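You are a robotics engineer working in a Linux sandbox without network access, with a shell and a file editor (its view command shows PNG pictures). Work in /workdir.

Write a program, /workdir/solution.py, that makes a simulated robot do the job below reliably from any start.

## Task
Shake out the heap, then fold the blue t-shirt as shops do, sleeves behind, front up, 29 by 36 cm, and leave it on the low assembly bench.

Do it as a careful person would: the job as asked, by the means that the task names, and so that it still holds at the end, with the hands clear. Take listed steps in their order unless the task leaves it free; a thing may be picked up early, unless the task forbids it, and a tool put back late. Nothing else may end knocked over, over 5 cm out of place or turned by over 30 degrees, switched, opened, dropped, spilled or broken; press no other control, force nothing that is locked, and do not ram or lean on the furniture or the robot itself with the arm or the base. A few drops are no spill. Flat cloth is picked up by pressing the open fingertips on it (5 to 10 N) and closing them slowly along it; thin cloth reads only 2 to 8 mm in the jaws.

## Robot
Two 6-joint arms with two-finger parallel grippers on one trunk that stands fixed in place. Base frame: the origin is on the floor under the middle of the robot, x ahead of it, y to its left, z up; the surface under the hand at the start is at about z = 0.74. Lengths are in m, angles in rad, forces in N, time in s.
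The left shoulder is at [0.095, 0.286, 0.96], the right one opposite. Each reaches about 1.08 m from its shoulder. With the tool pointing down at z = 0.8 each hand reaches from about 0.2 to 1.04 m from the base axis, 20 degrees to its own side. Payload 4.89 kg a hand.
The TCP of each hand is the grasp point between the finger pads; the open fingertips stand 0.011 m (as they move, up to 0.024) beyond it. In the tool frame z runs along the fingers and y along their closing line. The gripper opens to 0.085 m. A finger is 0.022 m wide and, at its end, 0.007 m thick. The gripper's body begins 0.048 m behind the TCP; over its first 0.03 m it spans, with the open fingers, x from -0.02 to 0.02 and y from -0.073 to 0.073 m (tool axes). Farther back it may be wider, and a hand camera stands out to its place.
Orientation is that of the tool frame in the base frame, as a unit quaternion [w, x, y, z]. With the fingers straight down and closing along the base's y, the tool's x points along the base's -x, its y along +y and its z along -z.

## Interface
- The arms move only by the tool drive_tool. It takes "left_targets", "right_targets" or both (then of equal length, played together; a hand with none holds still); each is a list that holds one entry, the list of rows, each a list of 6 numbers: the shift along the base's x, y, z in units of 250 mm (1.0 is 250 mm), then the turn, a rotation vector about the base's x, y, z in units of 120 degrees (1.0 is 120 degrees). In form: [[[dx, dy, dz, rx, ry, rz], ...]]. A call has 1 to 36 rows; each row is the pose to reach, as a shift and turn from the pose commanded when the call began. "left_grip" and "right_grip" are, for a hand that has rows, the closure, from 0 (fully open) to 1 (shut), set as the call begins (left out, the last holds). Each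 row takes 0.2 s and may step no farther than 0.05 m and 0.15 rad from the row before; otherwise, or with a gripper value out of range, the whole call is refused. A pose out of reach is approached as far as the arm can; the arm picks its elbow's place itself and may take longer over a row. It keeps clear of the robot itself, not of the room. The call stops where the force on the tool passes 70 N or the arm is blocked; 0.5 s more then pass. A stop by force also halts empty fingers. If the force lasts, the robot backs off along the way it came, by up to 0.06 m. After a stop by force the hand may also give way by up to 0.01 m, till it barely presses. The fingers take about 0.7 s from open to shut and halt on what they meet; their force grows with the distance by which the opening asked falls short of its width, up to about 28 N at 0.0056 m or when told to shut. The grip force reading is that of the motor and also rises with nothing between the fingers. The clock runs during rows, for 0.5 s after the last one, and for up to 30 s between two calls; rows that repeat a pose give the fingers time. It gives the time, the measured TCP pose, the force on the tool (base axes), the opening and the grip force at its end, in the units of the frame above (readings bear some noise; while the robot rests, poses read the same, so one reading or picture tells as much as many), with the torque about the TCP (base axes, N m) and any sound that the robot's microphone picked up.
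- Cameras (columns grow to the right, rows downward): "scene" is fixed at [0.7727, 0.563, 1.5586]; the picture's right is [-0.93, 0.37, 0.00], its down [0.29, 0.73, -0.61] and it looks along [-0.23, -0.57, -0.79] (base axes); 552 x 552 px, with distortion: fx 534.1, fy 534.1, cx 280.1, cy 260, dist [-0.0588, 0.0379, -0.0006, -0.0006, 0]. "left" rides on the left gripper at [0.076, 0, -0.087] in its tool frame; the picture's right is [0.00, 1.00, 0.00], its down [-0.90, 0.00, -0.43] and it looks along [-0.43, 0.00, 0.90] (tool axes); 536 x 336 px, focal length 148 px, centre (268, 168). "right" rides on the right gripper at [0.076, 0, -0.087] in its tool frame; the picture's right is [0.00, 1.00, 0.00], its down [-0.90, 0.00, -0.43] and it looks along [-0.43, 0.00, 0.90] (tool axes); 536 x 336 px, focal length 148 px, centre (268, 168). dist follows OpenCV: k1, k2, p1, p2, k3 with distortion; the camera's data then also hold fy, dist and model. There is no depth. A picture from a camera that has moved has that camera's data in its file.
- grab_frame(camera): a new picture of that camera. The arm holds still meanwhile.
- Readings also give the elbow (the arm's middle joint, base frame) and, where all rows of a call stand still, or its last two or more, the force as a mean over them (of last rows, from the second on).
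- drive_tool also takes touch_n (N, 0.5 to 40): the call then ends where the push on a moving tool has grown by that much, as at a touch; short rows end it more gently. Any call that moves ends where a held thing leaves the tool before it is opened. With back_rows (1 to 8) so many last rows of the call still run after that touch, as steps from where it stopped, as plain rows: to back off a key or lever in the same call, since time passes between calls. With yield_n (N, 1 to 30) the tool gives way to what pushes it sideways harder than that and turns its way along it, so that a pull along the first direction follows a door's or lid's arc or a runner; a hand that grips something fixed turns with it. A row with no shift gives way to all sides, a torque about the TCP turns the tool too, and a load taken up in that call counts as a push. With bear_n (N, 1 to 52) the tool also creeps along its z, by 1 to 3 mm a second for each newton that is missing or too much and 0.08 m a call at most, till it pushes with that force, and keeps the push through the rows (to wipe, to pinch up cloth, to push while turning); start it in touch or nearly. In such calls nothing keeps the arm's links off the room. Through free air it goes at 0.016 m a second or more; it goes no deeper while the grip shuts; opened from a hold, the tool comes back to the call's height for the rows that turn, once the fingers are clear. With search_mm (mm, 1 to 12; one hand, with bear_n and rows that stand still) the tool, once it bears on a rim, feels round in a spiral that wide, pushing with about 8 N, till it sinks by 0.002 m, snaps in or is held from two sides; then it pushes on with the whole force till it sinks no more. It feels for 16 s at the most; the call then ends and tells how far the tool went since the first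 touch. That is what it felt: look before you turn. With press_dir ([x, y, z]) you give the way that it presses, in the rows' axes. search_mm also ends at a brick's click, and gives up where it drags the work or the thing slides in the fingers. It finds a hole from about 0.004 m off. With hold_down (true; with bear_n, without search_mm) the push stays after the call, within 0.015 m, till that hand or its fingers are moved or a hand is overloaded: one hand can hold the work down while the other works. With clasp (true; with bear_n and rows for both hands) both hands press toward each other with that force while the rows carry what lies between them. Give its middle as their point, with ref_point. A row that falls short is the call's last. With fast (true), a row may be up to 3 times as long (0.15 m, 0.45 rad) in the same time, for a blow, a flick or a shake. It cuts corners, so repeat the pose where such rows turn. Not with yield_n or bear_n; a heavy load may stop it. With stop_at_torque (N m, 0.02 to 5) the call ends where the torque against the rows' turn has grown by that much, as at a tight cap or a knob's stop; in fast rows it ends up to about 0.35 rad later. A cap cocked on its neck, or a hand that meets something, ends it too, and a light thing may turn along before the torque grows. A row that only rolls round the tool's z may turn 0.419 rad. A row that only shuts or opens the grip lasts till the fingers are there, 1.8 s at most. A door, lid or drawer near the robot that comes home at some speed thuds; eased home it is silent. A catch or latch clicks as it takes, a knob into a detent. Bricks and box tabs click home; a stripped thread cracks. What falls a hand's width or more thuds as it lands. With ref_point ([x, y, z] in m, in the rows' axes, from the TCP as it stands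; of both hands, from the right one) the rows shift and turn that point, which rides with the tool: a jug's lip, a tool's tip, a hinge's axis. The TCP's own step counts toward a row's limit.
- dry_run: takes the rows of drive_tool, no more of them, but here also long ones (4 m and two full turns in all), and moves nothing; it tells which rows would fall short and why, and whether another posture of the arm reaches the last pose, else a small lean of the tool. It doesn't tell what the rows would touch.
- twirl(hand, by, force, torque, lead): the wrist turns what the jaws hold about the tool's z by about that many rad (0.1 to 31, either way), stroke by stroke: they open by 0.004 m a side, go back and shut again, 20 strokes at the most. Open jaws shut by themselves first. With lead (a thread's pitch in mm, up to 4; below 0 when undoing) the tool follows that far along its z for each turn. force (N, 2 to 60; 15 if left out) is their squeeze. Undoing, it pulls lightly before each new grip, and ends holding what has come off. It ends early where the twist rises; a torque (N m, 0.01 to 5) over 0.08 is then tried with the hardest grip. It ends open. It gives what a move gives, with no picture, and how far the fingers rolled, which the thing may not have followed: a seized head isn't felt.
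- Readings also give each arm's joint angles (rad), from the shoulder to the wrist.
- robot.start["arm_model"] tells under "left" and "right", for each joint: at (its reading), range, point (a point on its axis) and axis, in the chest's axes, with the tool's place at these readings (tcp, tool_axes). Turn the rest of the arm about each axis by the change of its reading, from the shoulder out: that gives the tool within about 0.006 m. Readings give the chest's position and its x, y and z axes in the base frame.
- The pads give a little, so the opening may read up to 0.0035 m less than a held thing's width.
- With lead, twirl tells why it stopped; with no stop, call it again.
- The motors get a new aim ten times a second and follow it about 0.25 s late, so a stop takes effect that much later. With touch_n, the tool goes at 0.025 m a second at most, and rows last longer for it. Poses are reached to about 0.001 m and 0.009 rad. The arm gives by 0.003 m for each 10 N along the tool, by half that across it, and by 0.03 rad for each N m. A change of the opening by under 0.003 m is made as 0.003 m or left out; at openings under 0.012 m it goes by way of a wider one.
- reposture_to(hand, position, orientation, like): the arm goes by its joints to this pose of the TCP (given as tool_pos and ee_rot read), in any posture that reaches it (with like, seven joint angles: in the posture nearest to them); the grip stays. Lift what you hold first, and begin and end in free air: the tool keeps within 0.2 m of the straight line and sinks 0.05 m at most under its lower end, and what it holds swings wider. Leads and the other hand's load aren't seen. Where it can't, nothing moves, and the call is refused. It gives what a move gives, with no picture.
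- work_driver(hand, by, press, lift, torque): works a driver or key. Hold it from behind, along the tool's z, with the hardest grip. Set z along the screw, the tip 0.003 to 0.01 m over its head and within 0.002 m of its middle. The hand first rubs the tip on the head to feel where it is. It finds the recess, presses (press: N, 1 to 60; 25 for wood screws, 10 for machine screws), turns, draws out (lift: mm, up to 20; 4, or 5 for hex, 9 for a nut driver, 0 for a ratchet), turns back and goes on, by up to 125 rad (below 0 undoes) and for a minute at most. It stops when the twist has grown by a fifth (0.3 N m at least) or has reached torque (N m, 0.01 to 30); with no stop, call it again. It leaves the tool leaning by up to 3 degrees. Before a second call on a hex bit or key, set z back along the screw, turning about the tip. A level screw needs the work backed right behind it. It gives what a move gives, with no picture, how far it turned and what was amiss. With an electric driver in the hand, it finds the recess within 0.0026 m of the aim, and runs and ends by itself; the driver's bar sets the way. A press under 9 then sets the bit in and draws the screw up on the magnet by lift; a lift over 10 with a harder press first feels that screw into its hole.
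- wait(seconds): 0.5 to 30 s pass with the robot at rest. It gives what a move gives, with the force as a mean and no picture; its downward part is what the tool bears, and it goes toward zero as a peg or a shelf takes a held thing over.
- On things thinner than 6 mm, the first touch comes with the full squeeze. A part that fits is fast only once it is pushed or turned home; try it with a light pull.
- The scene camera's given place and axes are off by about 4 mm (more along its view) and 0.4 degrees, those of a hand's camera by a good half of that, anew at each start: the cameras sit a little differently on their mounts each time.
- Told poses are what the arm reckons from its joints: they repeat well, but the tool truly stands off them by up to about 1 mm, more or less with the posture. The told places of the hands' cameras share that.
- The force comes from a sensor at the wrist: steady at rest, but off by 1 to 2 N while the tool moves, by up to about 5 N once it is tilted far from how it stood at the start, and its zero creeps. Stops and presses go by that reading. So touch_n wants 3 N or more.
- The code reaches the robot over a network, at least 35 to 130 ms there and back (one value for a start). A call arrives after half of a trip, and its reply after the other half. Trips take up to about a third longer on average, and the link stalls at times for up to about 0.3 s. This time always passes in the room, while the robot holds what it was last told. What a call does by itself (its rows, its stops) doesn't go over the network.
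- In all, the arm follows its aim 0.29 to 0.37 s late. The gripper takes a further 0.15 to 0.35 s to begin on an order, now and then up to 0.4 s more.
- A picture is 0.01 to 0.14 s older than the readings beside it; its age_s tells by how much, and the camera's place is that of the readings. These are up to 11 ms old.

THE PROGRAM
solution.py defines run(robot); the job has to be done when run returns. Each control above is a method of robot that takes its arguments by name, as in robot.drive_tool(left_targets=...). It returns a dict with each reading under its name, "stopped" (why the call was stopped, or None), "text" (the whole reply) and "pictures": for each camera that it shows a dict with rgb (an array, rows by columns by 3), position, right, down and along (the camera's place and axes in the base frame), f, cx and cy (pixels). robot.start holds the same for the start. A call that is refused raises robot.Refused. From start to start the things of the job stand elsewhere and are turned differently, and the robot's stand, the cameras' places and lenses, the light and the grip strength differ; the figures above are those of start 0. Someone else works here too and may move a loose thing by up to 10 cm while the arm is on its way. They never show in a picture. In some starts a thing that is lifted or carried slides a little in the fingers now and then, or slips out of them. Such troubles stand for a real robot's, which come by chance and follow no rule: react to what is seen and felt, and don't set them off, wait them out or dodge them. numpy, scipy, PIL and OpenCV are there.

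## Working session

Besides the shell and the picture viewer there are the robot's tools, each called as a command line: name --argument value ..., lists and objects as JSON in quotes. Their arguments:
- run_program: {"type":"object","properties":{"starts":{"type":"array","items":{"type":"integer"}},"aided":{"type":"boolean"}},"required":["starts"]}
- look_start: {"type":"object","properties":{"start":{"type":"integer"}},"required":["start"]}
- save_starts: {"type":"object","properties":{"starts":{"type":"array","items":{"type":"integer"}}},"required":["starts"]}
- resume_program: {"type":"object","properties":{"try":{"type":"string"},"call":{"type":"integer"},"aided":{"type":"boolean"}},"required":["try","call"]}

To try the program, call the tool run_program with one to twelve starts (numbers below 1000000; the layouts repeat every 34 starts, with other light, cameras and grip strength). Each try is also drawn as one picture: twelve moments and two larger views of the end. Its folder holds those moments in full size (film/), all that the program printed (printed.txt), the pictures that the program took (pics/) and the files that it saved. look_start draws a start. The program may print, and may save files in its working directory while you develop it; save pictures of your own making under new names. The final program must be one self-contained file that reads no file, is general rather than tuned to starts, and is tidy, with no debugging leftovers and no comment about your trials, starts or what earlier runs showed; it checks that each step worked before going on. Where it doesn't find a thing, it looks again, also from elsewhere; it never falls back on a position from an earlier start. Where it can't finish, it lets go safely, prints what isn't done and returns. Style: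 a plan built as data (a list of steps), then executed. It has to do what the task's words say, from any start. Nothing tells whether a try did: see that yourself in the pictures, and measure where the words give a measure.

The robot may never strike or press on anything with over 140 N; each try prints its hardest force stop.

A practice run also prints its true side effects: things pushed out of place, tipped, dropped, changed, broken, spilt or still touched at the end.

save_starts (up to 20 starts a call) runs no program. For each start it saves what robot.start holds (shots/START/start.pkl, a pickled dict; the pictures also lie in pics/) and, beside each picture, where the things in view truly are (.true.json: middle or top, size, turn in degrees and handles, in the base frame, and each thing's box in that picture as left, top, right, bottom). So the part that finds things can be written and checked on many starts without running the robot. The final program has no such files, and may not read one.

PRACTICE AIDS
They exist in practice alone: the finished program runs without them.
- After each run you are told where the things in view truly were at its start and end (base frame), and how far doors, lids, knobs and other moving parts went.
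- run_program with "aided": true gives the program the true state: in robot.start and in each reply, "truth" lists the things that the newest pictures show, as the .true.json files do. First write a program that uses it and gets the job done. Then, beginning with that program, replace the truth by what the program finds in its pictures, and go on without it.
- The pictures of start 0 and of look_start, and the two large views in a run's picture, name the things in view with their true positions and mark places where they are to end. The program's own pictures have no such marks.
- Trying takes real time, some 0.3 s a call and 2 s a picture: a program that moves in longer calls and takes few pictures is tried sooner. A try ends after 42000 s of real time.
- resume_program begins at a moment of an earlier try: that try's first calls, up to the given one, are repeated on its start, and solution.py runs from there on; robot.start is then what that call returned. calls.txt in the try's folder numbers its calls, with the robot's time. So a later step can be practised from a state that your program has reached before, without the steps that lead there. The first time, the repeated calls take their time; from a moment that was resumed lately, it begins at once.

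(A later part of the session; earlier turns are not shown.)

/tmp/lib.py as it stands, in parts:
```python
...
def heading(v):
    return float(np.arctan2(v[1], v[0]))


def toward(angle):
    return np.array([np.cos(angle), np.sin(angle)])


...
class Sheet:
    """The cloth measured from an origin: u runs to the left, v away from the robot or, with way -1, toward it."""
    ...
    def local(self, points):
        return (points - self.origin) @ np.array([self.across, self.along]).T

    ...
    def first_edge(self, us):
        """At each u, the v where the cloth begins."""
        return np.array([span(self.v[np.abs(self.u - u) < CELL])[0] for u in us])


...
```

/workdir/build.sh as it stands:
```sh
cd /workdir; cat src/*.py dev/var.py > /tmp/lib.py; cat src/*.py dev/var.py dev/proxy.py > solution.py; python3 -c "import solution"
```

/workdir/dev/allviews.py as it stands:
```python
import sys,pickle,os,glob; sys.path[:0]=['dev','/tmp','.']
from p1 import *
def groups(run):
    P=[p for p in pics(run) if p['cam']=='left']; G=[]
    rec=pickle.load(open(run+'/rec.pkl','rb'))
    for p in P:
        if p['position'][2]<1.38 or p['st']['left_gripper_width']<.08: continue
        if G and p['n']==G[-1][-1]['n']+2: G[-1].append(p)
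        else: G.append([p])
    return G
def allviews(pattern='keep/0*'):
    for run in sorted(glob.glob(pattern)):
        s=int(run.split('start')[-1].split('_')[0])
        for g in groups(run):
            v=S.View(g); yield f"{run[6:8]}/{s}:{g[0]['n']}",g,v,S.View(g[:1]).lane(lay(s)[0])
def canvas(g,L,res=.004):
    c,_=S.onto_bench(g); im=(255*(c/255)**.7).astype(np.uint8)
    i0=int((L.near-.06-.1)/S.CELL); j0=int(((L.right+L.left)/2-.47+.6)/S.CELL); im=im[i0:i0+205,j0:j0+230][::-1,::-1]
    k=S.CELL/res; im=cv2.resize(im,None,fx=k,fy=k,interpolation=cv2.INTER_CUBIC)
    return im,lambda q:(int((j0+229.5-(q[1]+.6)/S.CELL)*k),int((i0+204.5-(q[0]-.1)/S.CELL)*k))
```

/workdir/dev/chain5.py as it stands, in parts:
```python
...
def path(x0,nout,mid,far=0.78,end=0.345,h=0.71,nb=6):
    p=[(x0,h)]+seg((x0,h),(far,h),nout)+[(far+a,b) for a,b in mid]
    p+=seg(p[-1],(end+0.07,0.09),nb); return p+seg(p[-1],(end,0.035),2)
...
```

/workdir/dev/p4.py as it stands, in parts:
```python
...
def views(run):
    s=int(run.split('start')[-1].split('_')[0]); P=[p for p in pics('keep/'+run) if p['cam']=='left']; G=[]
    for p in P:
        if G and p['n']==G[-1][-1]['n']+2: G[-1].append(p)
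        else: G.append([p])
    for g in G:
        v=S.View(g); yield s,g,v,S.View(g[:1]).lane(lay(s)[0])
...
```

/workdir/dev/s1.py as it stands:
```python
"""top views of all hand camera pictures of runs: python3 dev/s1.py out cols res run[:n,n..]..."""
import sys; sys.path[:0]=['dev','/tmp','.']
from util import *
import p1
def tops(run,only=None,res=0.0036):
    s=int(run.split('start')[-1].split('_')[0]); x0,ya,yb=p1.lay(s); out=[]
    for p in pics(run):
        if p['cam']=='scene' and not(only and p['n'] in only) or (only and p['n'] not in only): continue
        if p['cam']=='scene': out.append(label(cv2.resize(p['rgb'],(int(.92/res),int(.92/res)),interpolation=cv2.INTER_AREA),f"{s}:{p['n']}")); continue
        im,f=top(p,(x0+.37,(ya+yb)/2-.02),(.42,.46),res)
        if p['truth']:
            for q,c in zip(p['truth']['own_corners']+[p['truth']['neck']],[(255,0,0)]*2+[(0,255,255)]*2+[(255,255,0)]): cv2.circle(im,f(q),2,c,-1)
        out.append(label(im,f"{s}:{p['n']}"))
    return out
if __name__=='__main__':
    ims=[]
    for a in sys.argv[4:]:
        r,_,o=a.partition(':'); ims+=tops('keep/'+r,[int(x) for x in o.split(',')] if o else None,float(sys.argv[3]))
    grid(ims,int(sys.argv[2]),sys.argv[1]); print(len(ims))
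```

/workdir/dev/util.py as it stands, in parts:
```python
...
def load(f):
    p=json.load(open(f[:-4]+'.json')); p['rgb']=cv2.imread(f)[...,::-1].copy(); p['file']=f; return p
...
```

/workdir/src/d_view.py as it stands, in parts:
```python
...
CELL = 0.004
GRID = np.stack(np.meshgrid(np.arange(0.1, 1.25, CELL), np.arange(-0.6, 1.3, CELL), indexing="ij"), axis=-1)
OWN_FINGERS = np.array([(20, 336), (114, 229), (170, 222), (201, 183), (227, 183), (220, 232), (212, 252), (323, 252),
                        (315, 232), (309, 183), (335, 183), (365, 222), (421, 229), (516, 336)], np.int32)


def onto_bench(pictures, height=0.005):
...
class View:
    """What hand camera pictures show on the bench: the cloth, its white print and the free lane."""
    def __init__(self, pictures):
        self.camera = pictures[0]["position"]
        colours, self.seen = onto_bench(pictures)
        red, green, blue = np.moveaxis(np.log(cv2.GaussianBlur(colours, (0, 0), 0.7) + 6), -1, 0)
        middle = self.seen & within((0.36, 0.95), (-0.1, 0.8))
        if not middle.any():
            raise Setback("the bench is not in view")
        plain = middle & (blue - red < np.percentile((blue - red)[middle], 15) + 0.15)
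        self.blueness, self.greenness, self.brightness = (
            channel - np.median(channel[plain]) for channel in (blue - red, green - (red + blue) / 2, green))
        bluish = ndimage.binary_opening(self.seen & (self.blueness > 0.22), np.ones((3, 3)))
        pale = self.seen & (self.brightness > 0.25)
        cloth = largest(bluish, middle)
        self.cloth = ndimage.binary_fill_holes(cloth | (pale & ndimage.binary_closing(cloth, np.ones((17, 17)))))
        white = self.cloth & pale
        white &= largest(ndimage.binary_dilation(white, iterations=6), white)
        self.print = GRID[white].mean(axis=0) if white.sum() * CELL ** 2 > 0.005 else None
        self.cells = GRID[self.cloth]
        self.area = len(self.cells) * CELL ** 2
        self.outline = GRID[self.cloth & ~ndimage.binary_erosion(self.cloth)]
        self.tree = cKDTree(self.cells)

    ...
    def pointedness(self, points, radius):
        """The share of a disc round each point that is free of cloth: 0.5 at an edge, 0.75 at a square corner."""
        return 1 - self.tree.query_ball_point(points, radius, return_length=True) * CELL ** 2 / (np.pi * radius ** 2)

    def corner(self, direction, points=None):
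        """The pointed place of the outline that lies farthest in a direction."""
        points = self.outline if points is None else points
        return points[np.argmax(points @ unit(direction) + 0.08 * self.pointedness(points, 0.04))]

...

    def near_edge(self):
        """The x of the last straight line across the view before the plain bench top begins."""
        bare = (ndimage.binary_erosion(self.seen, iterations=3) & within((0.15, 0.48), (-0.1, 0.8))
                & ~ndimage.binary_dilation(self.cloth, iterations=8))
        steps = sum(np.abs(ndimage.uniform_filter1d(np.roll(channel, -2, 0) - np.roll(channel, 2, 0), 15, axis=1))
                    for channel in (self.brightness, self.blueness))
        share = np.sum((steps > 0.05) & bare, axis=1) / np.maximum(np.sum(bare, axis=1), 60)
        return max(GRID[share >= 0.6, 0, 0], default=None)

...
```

View /workdir/v/a.png

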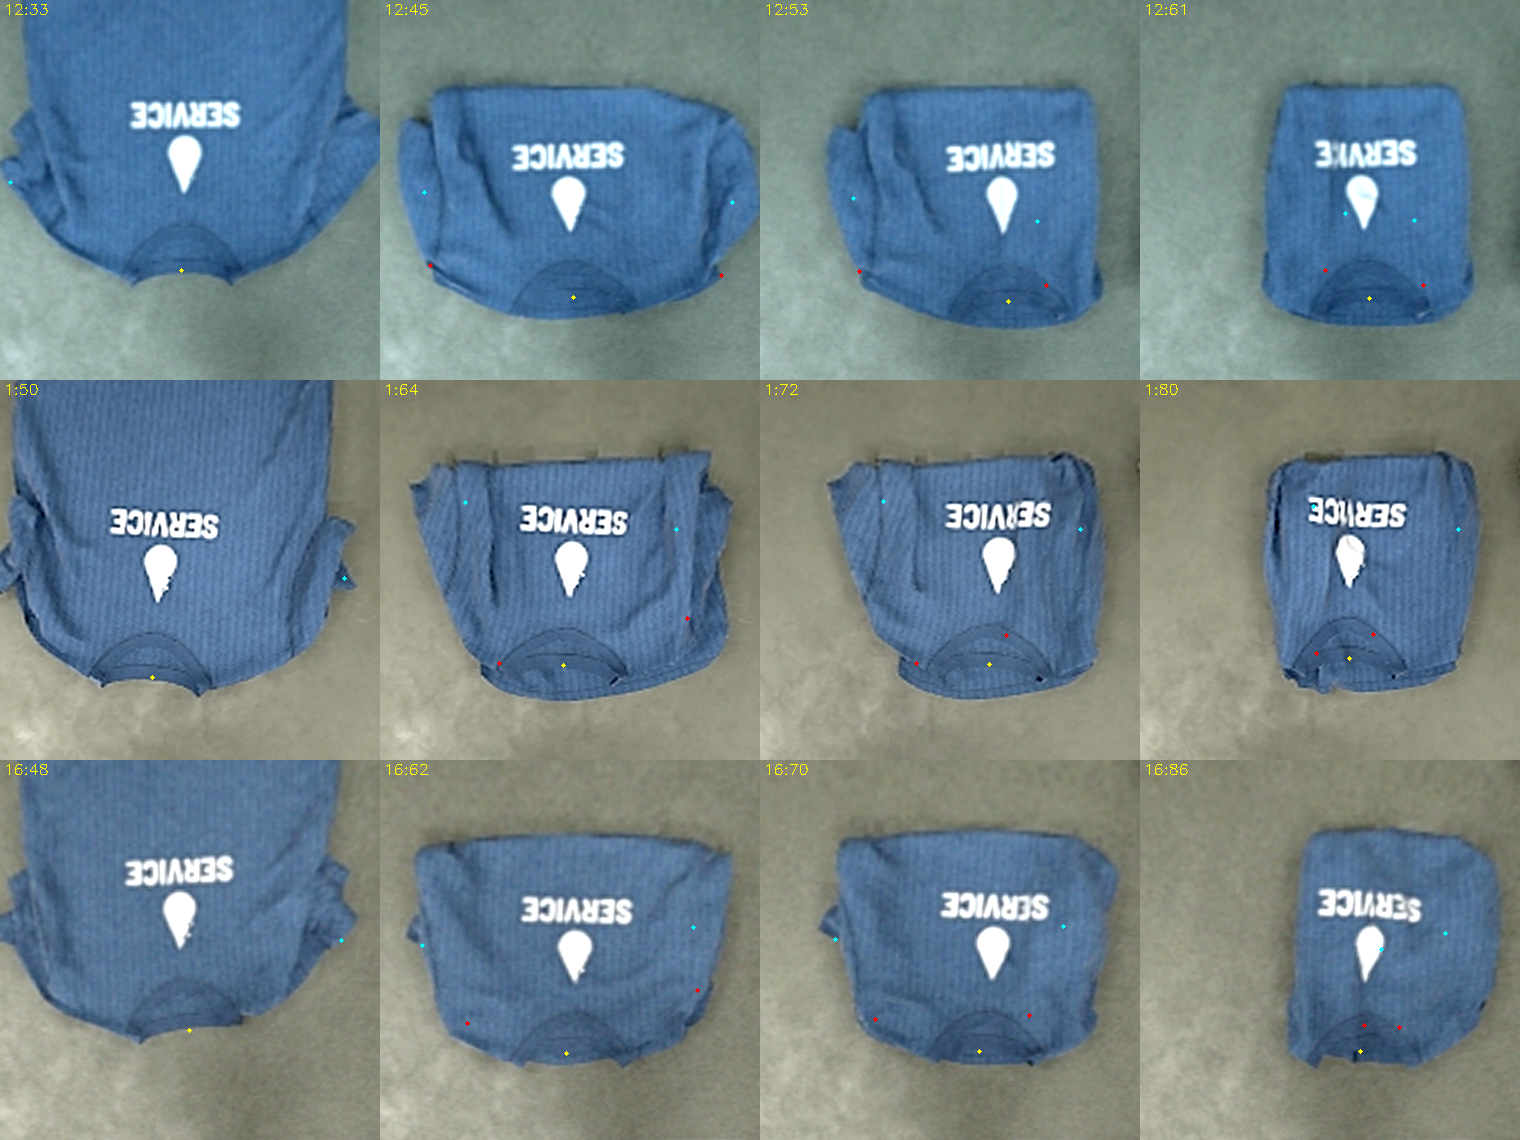

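```bash
cd /workdir; cp -r src src_012B; python3 - <<'E'
import re
p='src/d_view.py'; s=open(p).read()
s=s.replace('''                        (315, 232), (309, 183), (335, 183), (365, 222), (421, 229), (516, 336)], np.int32)
''','''                        (315, 232), (309, 183), (335, 183), (365, 222), (421, 229), (516, 336)], np.int32)
SHOULDER_LINE = np.array([(0, 0), (0.04, -0.003), (0.062, -0.012), (0.075, -0.022), (0.09, -0.008), (0.2, 0.036)])
''')
s=s.replace("CELL ** 2 > 0.005 else None","CELL ** 2 > 0.002 else None")
s=s.replace('''    def near_edge(self):''','''    def collar(self, headings, half_width):
        """Where the outline best matches collar and shoulders, the body lying in one of the headings from the neck.

        Gives the mean misfit, the middle of the neck and that heading.
        """
        distances = ndimage.distance_transform_edt(~self.cloth) - ndimage.distance_transform_edt(self.cloth)
        distances = CELL * ndimage.gaussian_filter(distances - 0.5 * np.sign(distances), 0.7)

        def outside(points):
            return ndimage.map_coordinates(distances, np.moveaxis((points - GRID[0, 0]) / CELL, -1, 0), order=1)

        us = np.arange(-half_width, half_width + 0.005, 0.01)
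        vs = np.interp(np.abs(us), *SHOULDER_LINE.T)
        matches = [(np.inf, self.outline[0], 0.0)]
        for angle in headings:
            necks = self.outline[outside(self.outline + 0.03 * toward(angle)) < -0.012]
            gaps = outside(necks[:, None] + np.outer(us, toward(angle + np.pi / 2)) + np.outer(vs, toward(angle)))
            gaps -= np.clip(gaps.mean(axis=1, keepdims=True), -0.006, 0.006)
            matches += [(misfit, neck, angle) for misfit, neck in zip(np.sqrt(np.mean(gaps ** 2, axis=1)), necks)]
        return min(matches, key=lambda match: match[0])

    def near_edge(self):''')
open(p,'w').write(s)
E
sh build.sh; cat > dev/c3.py <<'E'
from allviews import *
import pickle
if not os.path.exists('/tmp/views.pkl') or len(sys.argv)>1:
    pickle.dump([(n,g,L.__dict__) for n,g,v,L in allviews()],open('/tmp/views.pkl','wb'))
for name,g,L in pickle.load(open('/tmp/views.pkl','rb')):
    v=S.View(g); t=g[0]['truth']
    if v.area<.11: continue
    neck=np.array(t['neck'][:2]); oc=np.array(t['own_corners'])[:,:2]
    m,o,a=v.collar(np.arange(-1.4,1.4,.06),.13)
    al=S.toward(a); ac=S.toward(a+np.pi/2)
    tips=[v.corner(sg*ac-.5*al, v.outline[(v.outline-o)@al<.25]) for sg in (1,-1)]
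    s=f'{name:10s} A{v.area:.2f} near: {m*1000:.1f} a{a:+.1f} err{np.linalg.norm(o-neck):.2f} u '+' '.join(f'{(q-o)@ac:+.2f}/{(q-o)@al:.2f}({np.linalg.norm(oc[2:]-q,axis=1).min():.2f})' for q in tips)
    l=v.corner([0.2,1]); n=v.corner([-1,0.1])
    s+=f' | hem {np.linalg.norm(l-n):.2f} pt {v.pointedness(n[None],.1)[0]:.2f} e({np.linalg.norm(oc[:2]-l,axis=1).min():.2f},{np.linalg.norm(oc[:2]-n,axis=1).min():.2f})'
    for hw in (.13,.2):
        m,o,a=v.collar(np.pi+np.arange(-.45,.46,.03),hw)
        s+=f' | far{hw} {m*1000:.1f} a{a-np.pi:+.2f} err{np.linalg.norm(o-neck):.2f}'
    print(s)
E
time python3 dev/c3.py
```

```text
11/12:24   A0.18 near: 2.2 a-0.8 err0.00 u +0.32/0.15(0.06) -0.36/0.16(0.02) | hem 0.68 pt 0.70 e(0.49,0.22) | far0.13 7.1 a+0.33 err0.54 | far0.2 14.7 a+0.09 err0.43
11/12:39   A0.24 near: 6.1 a-0.1 err0.34 u +0.34/0.01(0.48) -0.12/0.00(0.51) | hem 0.50 pt 0.70 e(0.50,0.01) | far0.13 6.4 a+0.06 err0.27 | far0.2 13.8 a+0.03 err0.18
11/12:50   A0.16 near: 6.0 a+0.0 err0.28 u +0.42/0.04(0.04) -0.12/0.01(0.29) | hem 0.08 pt 0.66 e(0.52,0.46) | far0.13 9.5 a+0.45 err0.06 | far0.2 18.1 a+0.45 err0.25
11/12:62   A0.29 near: 6.0 a-0.0 err0.57 u +0.14/0.02(0.51) -0.32/0.02(0.53) | hem 0.51 pt 0.70 e(0.49,0.03) | far0.13 7.2 a+0.03 err0.05 | far0.2 7.6 a+0.15 err0.13
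11/12:74   A0.30 near: 6.5 a-0.0 err0.63 u +0.12/0.00(0.52) -0.35/-0.00(0.55) | hem 0.52 pt 0.72 e(0.50,0.03) | far0.13 2.7 a+0.03 err0.01 | far0.2 2.7 a+0.03 err0.01
11/12:86   A0.24 near: 6.3 a-0.1 err0.64 u +0.12/0.01(0.52) -0.25/-0.01(0.55) | hem 0.69 pt 0.77 e(0.49,0.06) | far0.13 2.4 a-0.00 err0.01 | far0.2 8.0 a+0.27 err0.13
11/12:98   A0.18 near: 5.6 a-0.0 err0.63 u +0.17/-0.01(0.53) -0.12/0.01(0.52) | hem 0.62 pt 0.74 e(0.55,0.07) | far0.13 2.7 a-0.00 err0.01 | far0.2 21.1 a-0.06 err0.01
11/12:106  A0.11 near: 6.3 a+0.1 err0.36 u +0.15/0.02(0.28) -0.13/0.01(0.27) | hem 0.24 pt 0.67 e(0.01,0.24) | far0.13 1.5 a+0.06 err0.01 | far0.2 15.0 a+0.06 err0.01
11/17:24   A0.14 near: 5.4 a+0.9 err0.29 u +0.13/0.02(0.12) -0.34/-0.04(0.04) | hem 0.45 pt 0.64 e(0.10,0.02) | far0.13 6.9 a-0.00 err0.08 | far0.2 11.3 a-0.06 err0.12
11/17:48   A0.12 near: 4.5 a-1.0 err0.01 u +0.13/0.02(0.08) -0.34/0.17(0.02) | hem 0.49 pt 0.66 e(0.49,0.29) | far0.13 6.6 a+0.03 err0.38 | far0.2 13.4 a+0.03 err0.35
11/17:70   A0.20 near: 3.3 a-0.9 err0.01 u +0.33/0.11(0.03) -0.33/0.21(0.02) | hem 0.68 pt 0.71 e(0.54,0.14) | far0.13 6.3 a+0.03 err0.36 | far0.2 12.5 a-0.03 err0.44
11/17:83   A0.26 near: 6.3 a-0.0 err0.36 u +0.35/0.02(0.50) -0.12/0.01(0.52) | hem 0.52 pt 0.72 e(0.51,0.01) | far0.13 6.3 a-0.03 err0.18 | far0.2 11.9 a+0.03 err0.19
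11/17:94   A0.16 near: 6.8 a-0.0 err0.23 u +0.32/-0.03(0.02) -0.21/-0.01(0.26) | hem 0.14 pt 0.71 e(0.54,0.52) | far0.13 8.5 a+0.33 err0.08 | far0.2 17.1 a+0.45 err0.08
11/17:106  A0.29 near: 5.2 a+0.0 err0.59 u +0.35/0.02(0.51) -0.12/0.01(0.51) | hem 0.52 pt 0.73 e(0.49,0.02) | far0.13 5.1 a+0.03 err0.07 | far0.2 7.1 a+0.12 err0.09
11/17:117  A0.16 near: 6.2 a-0.0 err0.34 u +0.37/0.05(0.06) -0.19/0.03(0.30) | hem 0.09 pt 0.55 e(0.52,0.43) | far0.13 5.5 a+0.27 err0.01 | far0.2 8.4 a+0.33 err0.01
11/2:24    A0.16 near: 6.3 a+0.8 err0.27 u +0.21/0.03(0.14) -0.33/0.01(0.12) | hem 0.41 pt 0.68 e(0.02,0.01) | far0.13 6.3 a+0.03 err0.27 | far0.2 10.6 a+0.15 err0.42
11/2:39    A0.23 near: 5.0 a+0.3 err0.47 u +0.21/0.03(0.42) -0.32/-0.04(0.07) | hem 0.43 pt 0.68 e(0.02,0.00) | far0.13 5.9 a-0.00 err0.51 | far0.2 12.2 a+0.03 err0.43
11/2:50    A0.22 near: 5.4 a+0.3 err0.47 u +0.20/0.03(0.43) -0.28/-0.10(0.02) | hem 0.41 pt 0.69 e(0.03,0.01) | far0.13 6.3 a-0.06 err0.48 | far0.2 12.9 a-0.00 err0.44
11/2:74    A0.28 near: 5.7 a-0.0 err0.45 u +0.36/0.02(0.47) -0.12/0.01(0.52) | hem 0.50 pt 0.72 e(0.50,0.00) | far0.13 4.8 a-0.09 err0.24 | far0.2 10.0 a-0.00 err0.21
11/2:86    A0.27 near: 6.6 a+0.0 err0.45 u +0.36/0.01(0.50) -0.11/-0.00(0.51) | hem 0.55 pt 0.74 e(0.55,0.00) | far0.13 7.0 a-0.03 err0.18 | far0.2 13.3 a+0.03 err0.15
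11/2:98    A0.32 near: 5.9 a+0.0 err0.66 u +0.35/0.01(0.53) -0.12/0.00(0.51) | hem 0.55 pt 0.72 e(0.55,0.01) | far0.13 2.9 a+0.06 err0.01 | far0.2 2.6 a+0.03 err0.01
11/2:108   A0.24 near: 5.6 a-0.0 err0.67 u +0.17/0.01(0.53) -0.19/0.03(0.52) | hem 0.56 pt 0.71 e(0.56,0.01) | far0.13 2.0 a+0.06 err0.01 | far0.2 6.6 a+0.33 err0.15
11/2:118   A0.19 near: 6.9 a+0.0 err0.66 u +0.12/-0.02(0.56) -0.20/0.02(0.51) | hem 0.65 pt 0.80 e(0.64,0.03) | far0.13 1.3 a+0.09 err0.00 | far0.2 20.4 a+0.21 err0.02
11/25:24   A0.17 near: 2.1 a+0.6 err0.01 u +0.37/0.14(0.02) -0.30/0.09(0.03) | hem 0.40 pt 0.58 e(0.01,0.05) | far0.13 6.5 a+0.03 err0.32 | far0.2 12.1 a+0.12 err0.40
11/25:37   A0.27 near: 6.1 a+0.0 err0.40 u +0.34/0.03(0.49) -0.11/0.00(0.52) | hem 0.52 pt 0.73 e(0.52,0.01) | far0.13 5.9 a-0.00 err0.30 | far0.2 12.1 a+0.06 err0.23
11/25:48   A0.13 near: 6.2 a-0.1 err0.20 u +0.43/-0.00(0.02) -0.11/0.00(0.29) | hem 0.05 pt 0.78 e(0.54,0.52) | far0.13 6.5 a+0.45 err0.19 | far0.2 22.3 a+0.45 err0.16
11/25:60   A0.27 near: 6.3 a+0.0 err0.55 u +0.34/0.03(0.50) -0.14/0.02(0.49) | hem 0.51 pt 0.71 e(0.50,0.04) | far0.13 5.8 a+0.03 err0.07 | far0.2 7.3 a-0.12 err0.10
11/25:71   A0.14 near: 6.3 a-0.0 err0.23 u +0.29/0.01(0.08) -0.25/0.01(0.31) | hem 0.05 pt 0.71 e(0.51,0.48) | far0.13 12.9 a+0.45 err0.11 | far0.2 15.8 a+0.45 err0.26
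11/25:83   A0.27 near: 6.0 a-0.1 err0.60 u +0.12/-0.01(0.48) -0.35/0.05(0.41) | hem 0.49 pt 0.80 e(0.49,0.01) | far0.13 1.9 a-0.06 err0.01 | far0.2 1.8 a-0.06 err0.01
11/25:96   A0.30 near: 7.1 a-0.0 err0.60 u +0.29/0.01(0.54) -0.18/0.02(0.50) | hem 0.56 pt 0.75 e(0.56,0.00) | far0.13 4.6 a+0.12 err0.00 | far0.2 8.8 a+0.06 err0.00
11/25:108  A0.28 near: 5.9 a+0.0 err0.50 u +0.13/0.01(0.53) -0.35/0.01(0.51) | hem 0.54 pt 0.73 e(0.55,0.00) | far0.13 3.8 a-0.03 err0.16 | far0.2 8.4 a+0.03 err0.16
11/25:118  A0.31 near: 6.3 a-0.0 err0.64 u +0.12/0.01(0.52) -0.36/0.02(0.46) | hem 0.54 pt 0.74 e(0.53,0.01) | far0.13 2.5 a-0.00 err0.01 | far0.2 3.7 a-0.03 err0.01
11/25:130  A0.23 near: 6.5 a-0.1 err0.65 u +0.12/-0.00(0.51) -0.21/-0.01(0.56) | hem 0.68 pt 0.72 e(0.51,0.07) | far0.13 5.4 a-0.03 err0.02 | far0.2 6.0 a+0.27 err0.16
11/3:24    A0.17 near: 1.7 a+0.6 err0.01 u +0.37/0.14(0.02) -0.27/0.07(0.02) | hem 0.40 pt 0.64 e(0.01,0.01) | far0.13 6.3 a+0.03 err0.27 | far0.2 12.8 a+0.09 err0.37
11/3:39    A0.28 near: 6.4 a-0.0 err0.44 u +0.34/0.04(0.48) -0.12/0.01(0.54) | hem 0.62 pt 0.51 e(0.50,0.21) | far0.13 5.2 a-0.03 err0.21 | far0.2 9.2 a+0.03 err0.21
11/3:52    A0.15 near: 6.3 a-0.0 err0.27 u +0.40/-0.01(0.02) -0.11/0.00(0.30) | hem 0.12 pt 0.75 e(0.50,0.48) | far0.13 6.2 a+0.42 err0.11 | far0.2 17.6 a+0.45 err0.10
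11/3:64    A0.29 near: 5.6 a-0.0 err0.59 u +0.14/0.01(0.51) -0.34/0.03(0.52) | hem 0.53 pt 0.71 e(0.49,0.04) | far0.13 4.2 a-0.06 err0.08 | far0.2 5.1 a-0.12 err0.09
11/3:75    A0.17 near: 5.8 a-0.1 err0.32 u +0.29/0.02(0.07) -0.26/0.04(0.33) | hem 0.24 pt 0.53 e(0.51,0.29) | far0.13 5.1 a+0.39 err0.02 | far0.2 6.2 a+0.33 err0.05
11/3:87    A0.24 near: 5.7 a+0.1 err0.42 u +0.31/0.04(0.53) -0.12/0.02(0.43) | hem 0.52 pt 0.74 e(0.50,0.02) | far0.13 5.9 a+0.03 err0.16 | far0.2 12.0 a-0.03 err0.13
11/3:99    A0.30 near: 6.1 a+0.0 err0.63 u +0.24/0.02(0.44) -0.20/0.01(0.48) | hem 0.49 pt 0.68 e(0.45,0.04) | far0.13 2.4 a+0.03 err0.01 | far0.2 2.8 a+0.06 err0.01
11/3:111   A0.25 near: 5.9 a-0.1 err0.63 u +0.21/0.01(0.47) -0.12/-0.00(0.53) | hem 0.64 pt 0.61 e(0.43,0.04) | far0.13 2.4 a+0.12 err0.01 | far0.2 6.4 a+0.42 err0.15
11/3:123   A0.17 near: 5.2 a+0.0 err0.63 u +0.12/0.00(0.50) -0.14/0.03(0.48) | hem 0.61 pt 0.72 e(0.54,0.07) | far0.13 5.4 a+0.15 err0.02 | far0.2 22.4 a+0.12 err0.03
11/3:133   A0.12 near: 6.2 a+1.4 err0.31 u +0.11/-0.01(0.30) -0.21/0.05(0.13) | hem 0.30 pt 0.67 e(0.07,0.23) | far0.13 2.8 a+0.12 err0.01 | far0.2 3.7 a+0.12 err0.01
11/7:24    A0.20 near: 2.5 a-0.9 err0.01 u +0.35/0.09(0.05) -0.37/0.15(0.03) | hem 0.72 pt 0.72 e(0.52,0.22) | far0.13 6.0 a+0.03 err0.55 | far0.2 11.1 a-0.03 err0.50
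11/7:35    A0.21 near: 1.6 a-0.9 err0.00 u +0.33/0.12(0.02) -0.36/0.15(0.02) | hem 0.69 pt 0.73 e(0.50,0.22) | far0.13 5.9 a+0.03 err0.55 | far0.2 11.1 a-0.03 err0.50
11/7:50    A0.24 near: 6.5 a-0.1 err0.33 u +0.34/0.00(0.44) -0.12/0.01(0.48) | hem 0.46 pt 0.68 e(0.45,0.02) | far0.13 5.3 a+0.03 err0.29 | far0.2 10.3 a-0.06 err0.25
11/7:61    A0.13 near: 5.4 a-0.0 err0.24 u +0.43/0.01(0.06) -0.11/0.01(0.23) | hem 0.08 pt 0.66 e(0.49,0.41) | far0.13 13.1 a+0.45 err0.05 | far0.2 24.8 a+0.45 err0.10
11/7:73    A0.26 near: 5.6 a+0.0 err0.62 u +0.34/0.03(0.51) -0.12/0.00(0.52) | hem 0.52 pt 0.74 e(0.50,0.02) | far0.13 2.3 a-0.03 err0.01 | far0.2 5.3 a-0.00 err0.02
12/1:23    A0.17 near: 2.4 a-0.9 err0.00 u +0.33/0.15(0.06) -0.36/0.17(0.02) | hem 0.69 pt 0.72 e(0.49,0.22) | far0.13 7.6 a+0.03 err0.30 | far0.2 18.2 a-0.03 err0.37
12/1:38    A0.24 near: 6.4 a-0.1 err0.31 u +0.16/0.02(0.46) -0.30/0.00(0.53) | hem 0.76 pt 0.72 e(0.48,0.01) | far0.13 6.8 a+0.06 err0.19 | far0.2 12.6 a+0.03 err0.19
12/1:50    A0.26 near: 2.3 a-0.1 err0.00 u +0.26/0.12(0.01) -0.28/0.16(0.02) | hem 0.63 pt 0.59 e(0.08,0.54) | far0.13 6.5 a+0.03 err0.56 | far0.2 12.5 a-0.06 err0.56
12/1:64    A0.14 near: 6.1 a-1.2 err0.23 u +0.14/0.01(0.08) -0.21/0.07(0.31) | hem 0.36 pt 0.55 e(0.29,0.07) | far0.13 6.1 a+0.06 err0.31 | far0.2 10.5 a+0.12 err0.30
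12/1:72    A0.12 near: 6.2 a-1.2 err0.24 u +0.14/0.02(0.08) -0.22/0.08(0.31) | hem 0.36 pt 0.56 e(0.29,0.08) | far0.13 6.1 a+0.06 err0.30 | far0.2 9.4 a+0.06 err0.30
12/12:23   A0.25 near: 6.2 a-0.1 err0.35 u +0.12/0.00(0.48) -0.36/0.03(0.51) | hem 0.50 pt 0.70 e(0.49,0.02) | far0.13 6.3 a-0.12 err0.27 | far0.2 12.5 a-0.03 err0.21
12/12:33   A0.24 near: 2.4 a-0.0 err0.00 u +0.27/0.14(0.02) -0.31/0.20(0.00) | hem 0.53 pt 0.60 e(0.06,0.47) | far0.13 6.1 a-0.09 err0.52 | far0.2 10.9 a-0.09 err0.52
12/12:45   A0.15 near: 6.0 a+0.1 err0.04 u +0.23/0.08(0.13) -0.25/0.13(0.04) | hem 0.36 pt 0.54 e(0.21,0.19) | far0.13 6.2 a+0.03 err0.32 | far0.2 8.5 a-0.15 err0.32
12/12:53   A0.13 near: 7.4 a-0.2 err0.09 u +0.21/0.12(0.04) -0.20/0.07(0.15) | hem 0.37 pt 0.53 e(0.21,0.11) | far0.13 5.8 a+0.06 err0.33 | far0.2 8.2 a+0.12 err0.33
12/16:23   A0.19 near: 3.3 a-0.9 err0.00 u +0.30/0.09(0.07) -0.36/0.17(0.02) | hem 0.67 pt 0.71 e(0.52,0.16) | far0.13 6.9 a+0.09 err0.38 | far0.2 13.6 a+0.03 err0.42
12/16:38   A0.25 near: 6.4 a-0.1 err0.33 u +0.11/0.00(0.48) -0.36/0.03(0.49) | hem 0.51 pt 0.72 e(0.50,0.01) | far0.13 5.9 a+0.03 err0.29 | far0.2 11.7 a-0.03 err0.23
12/16:48   A0.23 near: 4.2 a+0.2 err0.01 u +0.26/0.18(0.01) -0.26/0.10(0.02) | hem 0.53 pt 0.60 e(0.05,0.48) | far0.13 5.3 a+0.06 err0.53 | far0.2 11.0 a-0.03 err0.52
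12/16:62   A0.14 near: 5.4 a+0.0 err0.02 u +0.19/0.05(0.13) -0.19/0.06(0.13) | hem 0.34 pt 0.56 e(0.26,0.09) | far0.13 5.9 a+0.06 err0.33 | far0.2 8.3 a-0.09 err0.33
12/16:70   A0.13 near: 5.7 a-1.3 err0.23 u +0.18/0.05(0.15) -0.16/0.08(0.23) | hem 0.26 pt 0.55 e(0.16,0.10) | far0.13 6.3 a-0.09 err0.33 | far0.2 7.5 a-0.09 err0.33
12/16:78   A0.13 near: 5.9 a-1.3 err0.23 u +0.19/0.05(0.15) -0.16/0.08(0.23) | hem 0.26 pt 0.55 e(0.17,0.10) | far0.13 6.0 a-0.00 err0.32 | far0.2 7.6 a-0.03 err0.32
12/29:23   A0.13 near: 1.6 a+0.6 err0.01 u +0.37/0.15(0.02) -0.26/0.03(0.03) | hem 0.40 pt 0.68 e(0.07,0.01) | far0.13 5.8 a+0.12 err0.20 | far0.2 12.6 a+0.03 err0.18
12/29:44   A0.18 near: 4.6 a+0.5 err0.07 u +0.42/0.00(0.17) -0.11/-0.00(0.01) | hem 0.44 pt 0.72 e(0.04,0.00) | far0.13 5.7 a-0.09 err0.14 | far0.2 11.7 a-0.09 err0.19
12/29:57   A0.21 near: 6.4 a+1.1 err0.23 u +0.14/0.03(0.02) -0.24/0.10(0.11) | hem 0.64 pt 0.67 e(0.03,0.49) | far0.13 5.6 a-0.06 err0.12 | far0.2 11.2 a+0.09 err0.48
12/29:70   A0.16 near: 6.1 a+0.4 err0.44 u +0.12/0.00(0.29) -0.46/0.06(0.15) | hem 0.32 pt 0.72 e(0.02,0.02) | far0.13 6.1 a+0.15 err0.21 | far0.2 8.3 a+0.15 err0.52
12/29:91   A0.19 near: 5.1 a-1.0 err0.00 u +0.30/0.03(0.06) -0.34/0.21(0.02) | hem 0.66 pt 0.71 e(0.53,0.13) | far0.13 6.7 a-0.09 err0.27 | far0.2 12.3 a-0.03 err0.47
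12/29:104  A0.22 near: 6.4 a-0.1 err0.34 u +0.12/0.01(0.34) -0.35/0.02(0.38) | hem 0.37 pt 0.70 e(0.38,0.01) | far0.13 5.8 a-0.00 err0.21 | far0.2 8.1 a+0.09 err0.17
12/29:116  A0.18 near: 6.0 a-1.2 err0.24 u +0.27/0.09(0.22) -0.19/0.05(0.25) | hem 0.45 pt 0.60 e(0.09,0.36) | far0.13 6.4 a-0.00 err0.43 | far0.2 13.2 a+0.03 err0.42
12/3:23    A0.13 near: 6.1 a+1.1 err0.27 u +0.36/0.18(0.27) -0.12/0.01(0.02) | hem 0.43 pt 0.68 e(0.08,0.01) | far0.13 6.5 a+0.06 err0.25 | far0.2 15.3 a+0.12 err0.29
12/3:46    A0.21 near: 5.6 a+1.4 err0.15 u +0.11/0.00(0.02) -0.21/0.03(0.29) | hem 0.40 pt 0.70 e(0.03,0.02) | far0.13 6.0 a+0.03 err0.14 | far0.2 11.4 a+0.06 err0.51
12/3:59    A0.14 near: 6.0 a-0.9 err0.56 u +0.12/0.01(0.51) -0.28/0.02(0.25) | hem 0.40 pt 0.72 e(0.01,0.01) | far0.13 6.3 a-0.15 err0.53 | far0.2 14.4 a-0.06 err0.21
12/3:82    A0.17 near: 2.3 a+0.9 err0.01 u +0.34/0.17(0.02) -0.22/0.05(0.05) | hem 0.48 pt 0.71 e(0.03,0.09) | far0.13 6.2 a+0.18 err0.21 | far0.2 12.1 a+0.03 err0.48
12/3:97    A0.26 near: 5.4 a+1.2 err0.27 u +0.12/-0.00(0.02) -0.32/0.11(0.31) | hem 0.41 pt 0.72 e(0.03,0.01) | far0.13 6.1 a-0.00 err0.39 | far0.2 11.6 a+0.06 err0.50
12/3:110   A0.18 near: 5.5 a+0.8 err0.01 u +0.36/0.18(0.01) -0.33/0.09(0.01) | hem 0.47 pt 0.71 e(0.02,0.14) | far0.13 5.9 a-0.27 err0.52 | far0.2 13.8 a-0.09 err0.40
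12/30:23   A0.16 near: 2.3 a+0.5 err0.01 u +0.36/0.15(0.03) -0.36/0.16(0.02) | hem 0.42 pt 0.58 e(0.04,0.02) | far0.13 6.1 a+0.30 err0.29 | far0.2 16.5 a-0.12 err0.35
12/30:36   A0.24 near: 6.2 a-0.1 err0.33 u +0.12/0.01(0.46) -0.34/0.04(0.45) | hem 0.48 pt 0.70 e(0.47,0.01) | far0.13 6.1 a-0.09 err0.26 | far0.2 13.2 a-0.03 err0.20
12/30:48   A0.16 near: 6.1 a-1.1 err0.25 u +0.24/0.09(0.19) -0.19/0.07(0.25) | hem 0.41 pt 0.58 e(0.08,0.32) | far0.13 5.7 a+0.03 err0.39 | far0.2 12.4 a-0.03 err0.39
12/30:60   A0.16 near: 6.4 a-0.0 err0.16 u +0.27/0.02(0.12) -0.26/0.10(0.04) | hem 0.27 pt 0.69 e(0.02,0.28) | far0.13 5.9 a+0.03 err0.18 | far0.2 8.5 a+0.06 err0.19
12/30:68   A0.12 near: 5.4 a+1.4 err0.10 u +0.13/0.01(0.15) -0.20/0.10(0.23) | hem 0.27 pt 0.69 e(0.02,0.28) | far0.13 6.2 a+0.24 err0.24 | far0.2 8.6 a+0.18 err0.21
14/30:45   A0.17 near: 5.4 a+1.2 err0.24 u +0.19/0.07(0.26) -0.21/0.08(0.16) | hem 0.27 pt 0.59 e(0.16,0.33) | far0.13 6.0 a+0.06 err0.38 | far0.2 11.6 a+0.03 err0.37
real	0m22.561s
user	0m22.055s
sys	0m1.080s
```

```bash
cd /workdir; python3 - <<'E'
import sys; sys.path[:0]=['dev','/tmp']
from allviews import *
for name,g,L in pickle.load(open('/tmp/views.pkl','rb')):
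    if name not in '12/1:50 12/12:33 12/16:48 11/12:74 11/2:98 11/25:83 11/25:118 11/3:99 11/7:73 11/25:96 11/3:64 11/25:108'.split(): continue
    v=S.View(g); way=1 if name[:2]=='12' else -1
    m,o,a=v.collar((way<0)*np.pi+np.arange(-.45,.46,.03),.13)
    sh=S.Sheet(v,o,way*S.toward(a+np.pi/2),way)
    print(name,round(m*1000,1),round(a,2),sh.first_edge([-.24,-.22,-.2,-.18,.18,.2,.22,.24]).round(3),np.mean(sh.u[sh.v>.3]).round(3), None if v.print is None else sh.local(v.print).round(3))
E
python3 dev/s1.py v/a.png 2 0.0014 014_start30:26,24
```

```text
11/12:74 2.7 3.17 [0.07  0.058 0.045 0.032 0.026 0.033 0.044 0.052] 0.01 [0.006 0.207]
11/2:98 2.9 3.2 [0.061 0.052 0.039 0.03  0.02  0.031 0.046 0.057] 0.012 [0.003 0.221]
11/25:83 1.9 3.08 [0.065 0.05  0.039 0.028 0.03  0.039 0.048 0.061] 0.014 [0.012 0.197]
11/25:96 4.6 3.26 [ 0.044  0.041  0.035  0.025 -0.011 -0.005  0.    -0.002] 0.058 [0.031 0.158]
11/25:108 3.8 3.11 [-0.     0.004  0.009  0.01   0.12     nan    nan    nan] -0.107 [-0.109  0.15 ]
11/25:118 2.5 3.14 [0.063 0.051 0.039 0.027 0.007 0.015 0.027 0.035] 0.036 [0.022 0.213]
11/3:64 4.2 3.08 [  nan 0.05  0.043 0.032 0.014 0.015 0.02  0.029] 0.045 None
11/3:99 2.4 3.17 [0.046 0.038 0.029 0.02  0.034 0.049 0.06  0.076] -0.007 [-0.01   0.215]
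11/7:73 2.3 3.11 [0.584 0.573 0.397 0.15  0.024 0.037 0.046 0.062] 0.009 [-0.001  0.194]
12/1:50 2.1 -0.09 [0.085 0.063 0.045 0.031 0.043 0.082 0.115 0.11 ] -0.001 [0.    0.206]
12/12:33 1.8 -0.0 [0.095 0.071 0.051 0.035 0.035 0.051 0.079 0.107] -0.003 [-0.006  0.209]
12/16:48 4.0 0.15 [0.089 0.083 0.062 0.041 0.05  0.074 0.109 0.16 ] -0.038 [-0.021  0.209]
2
```

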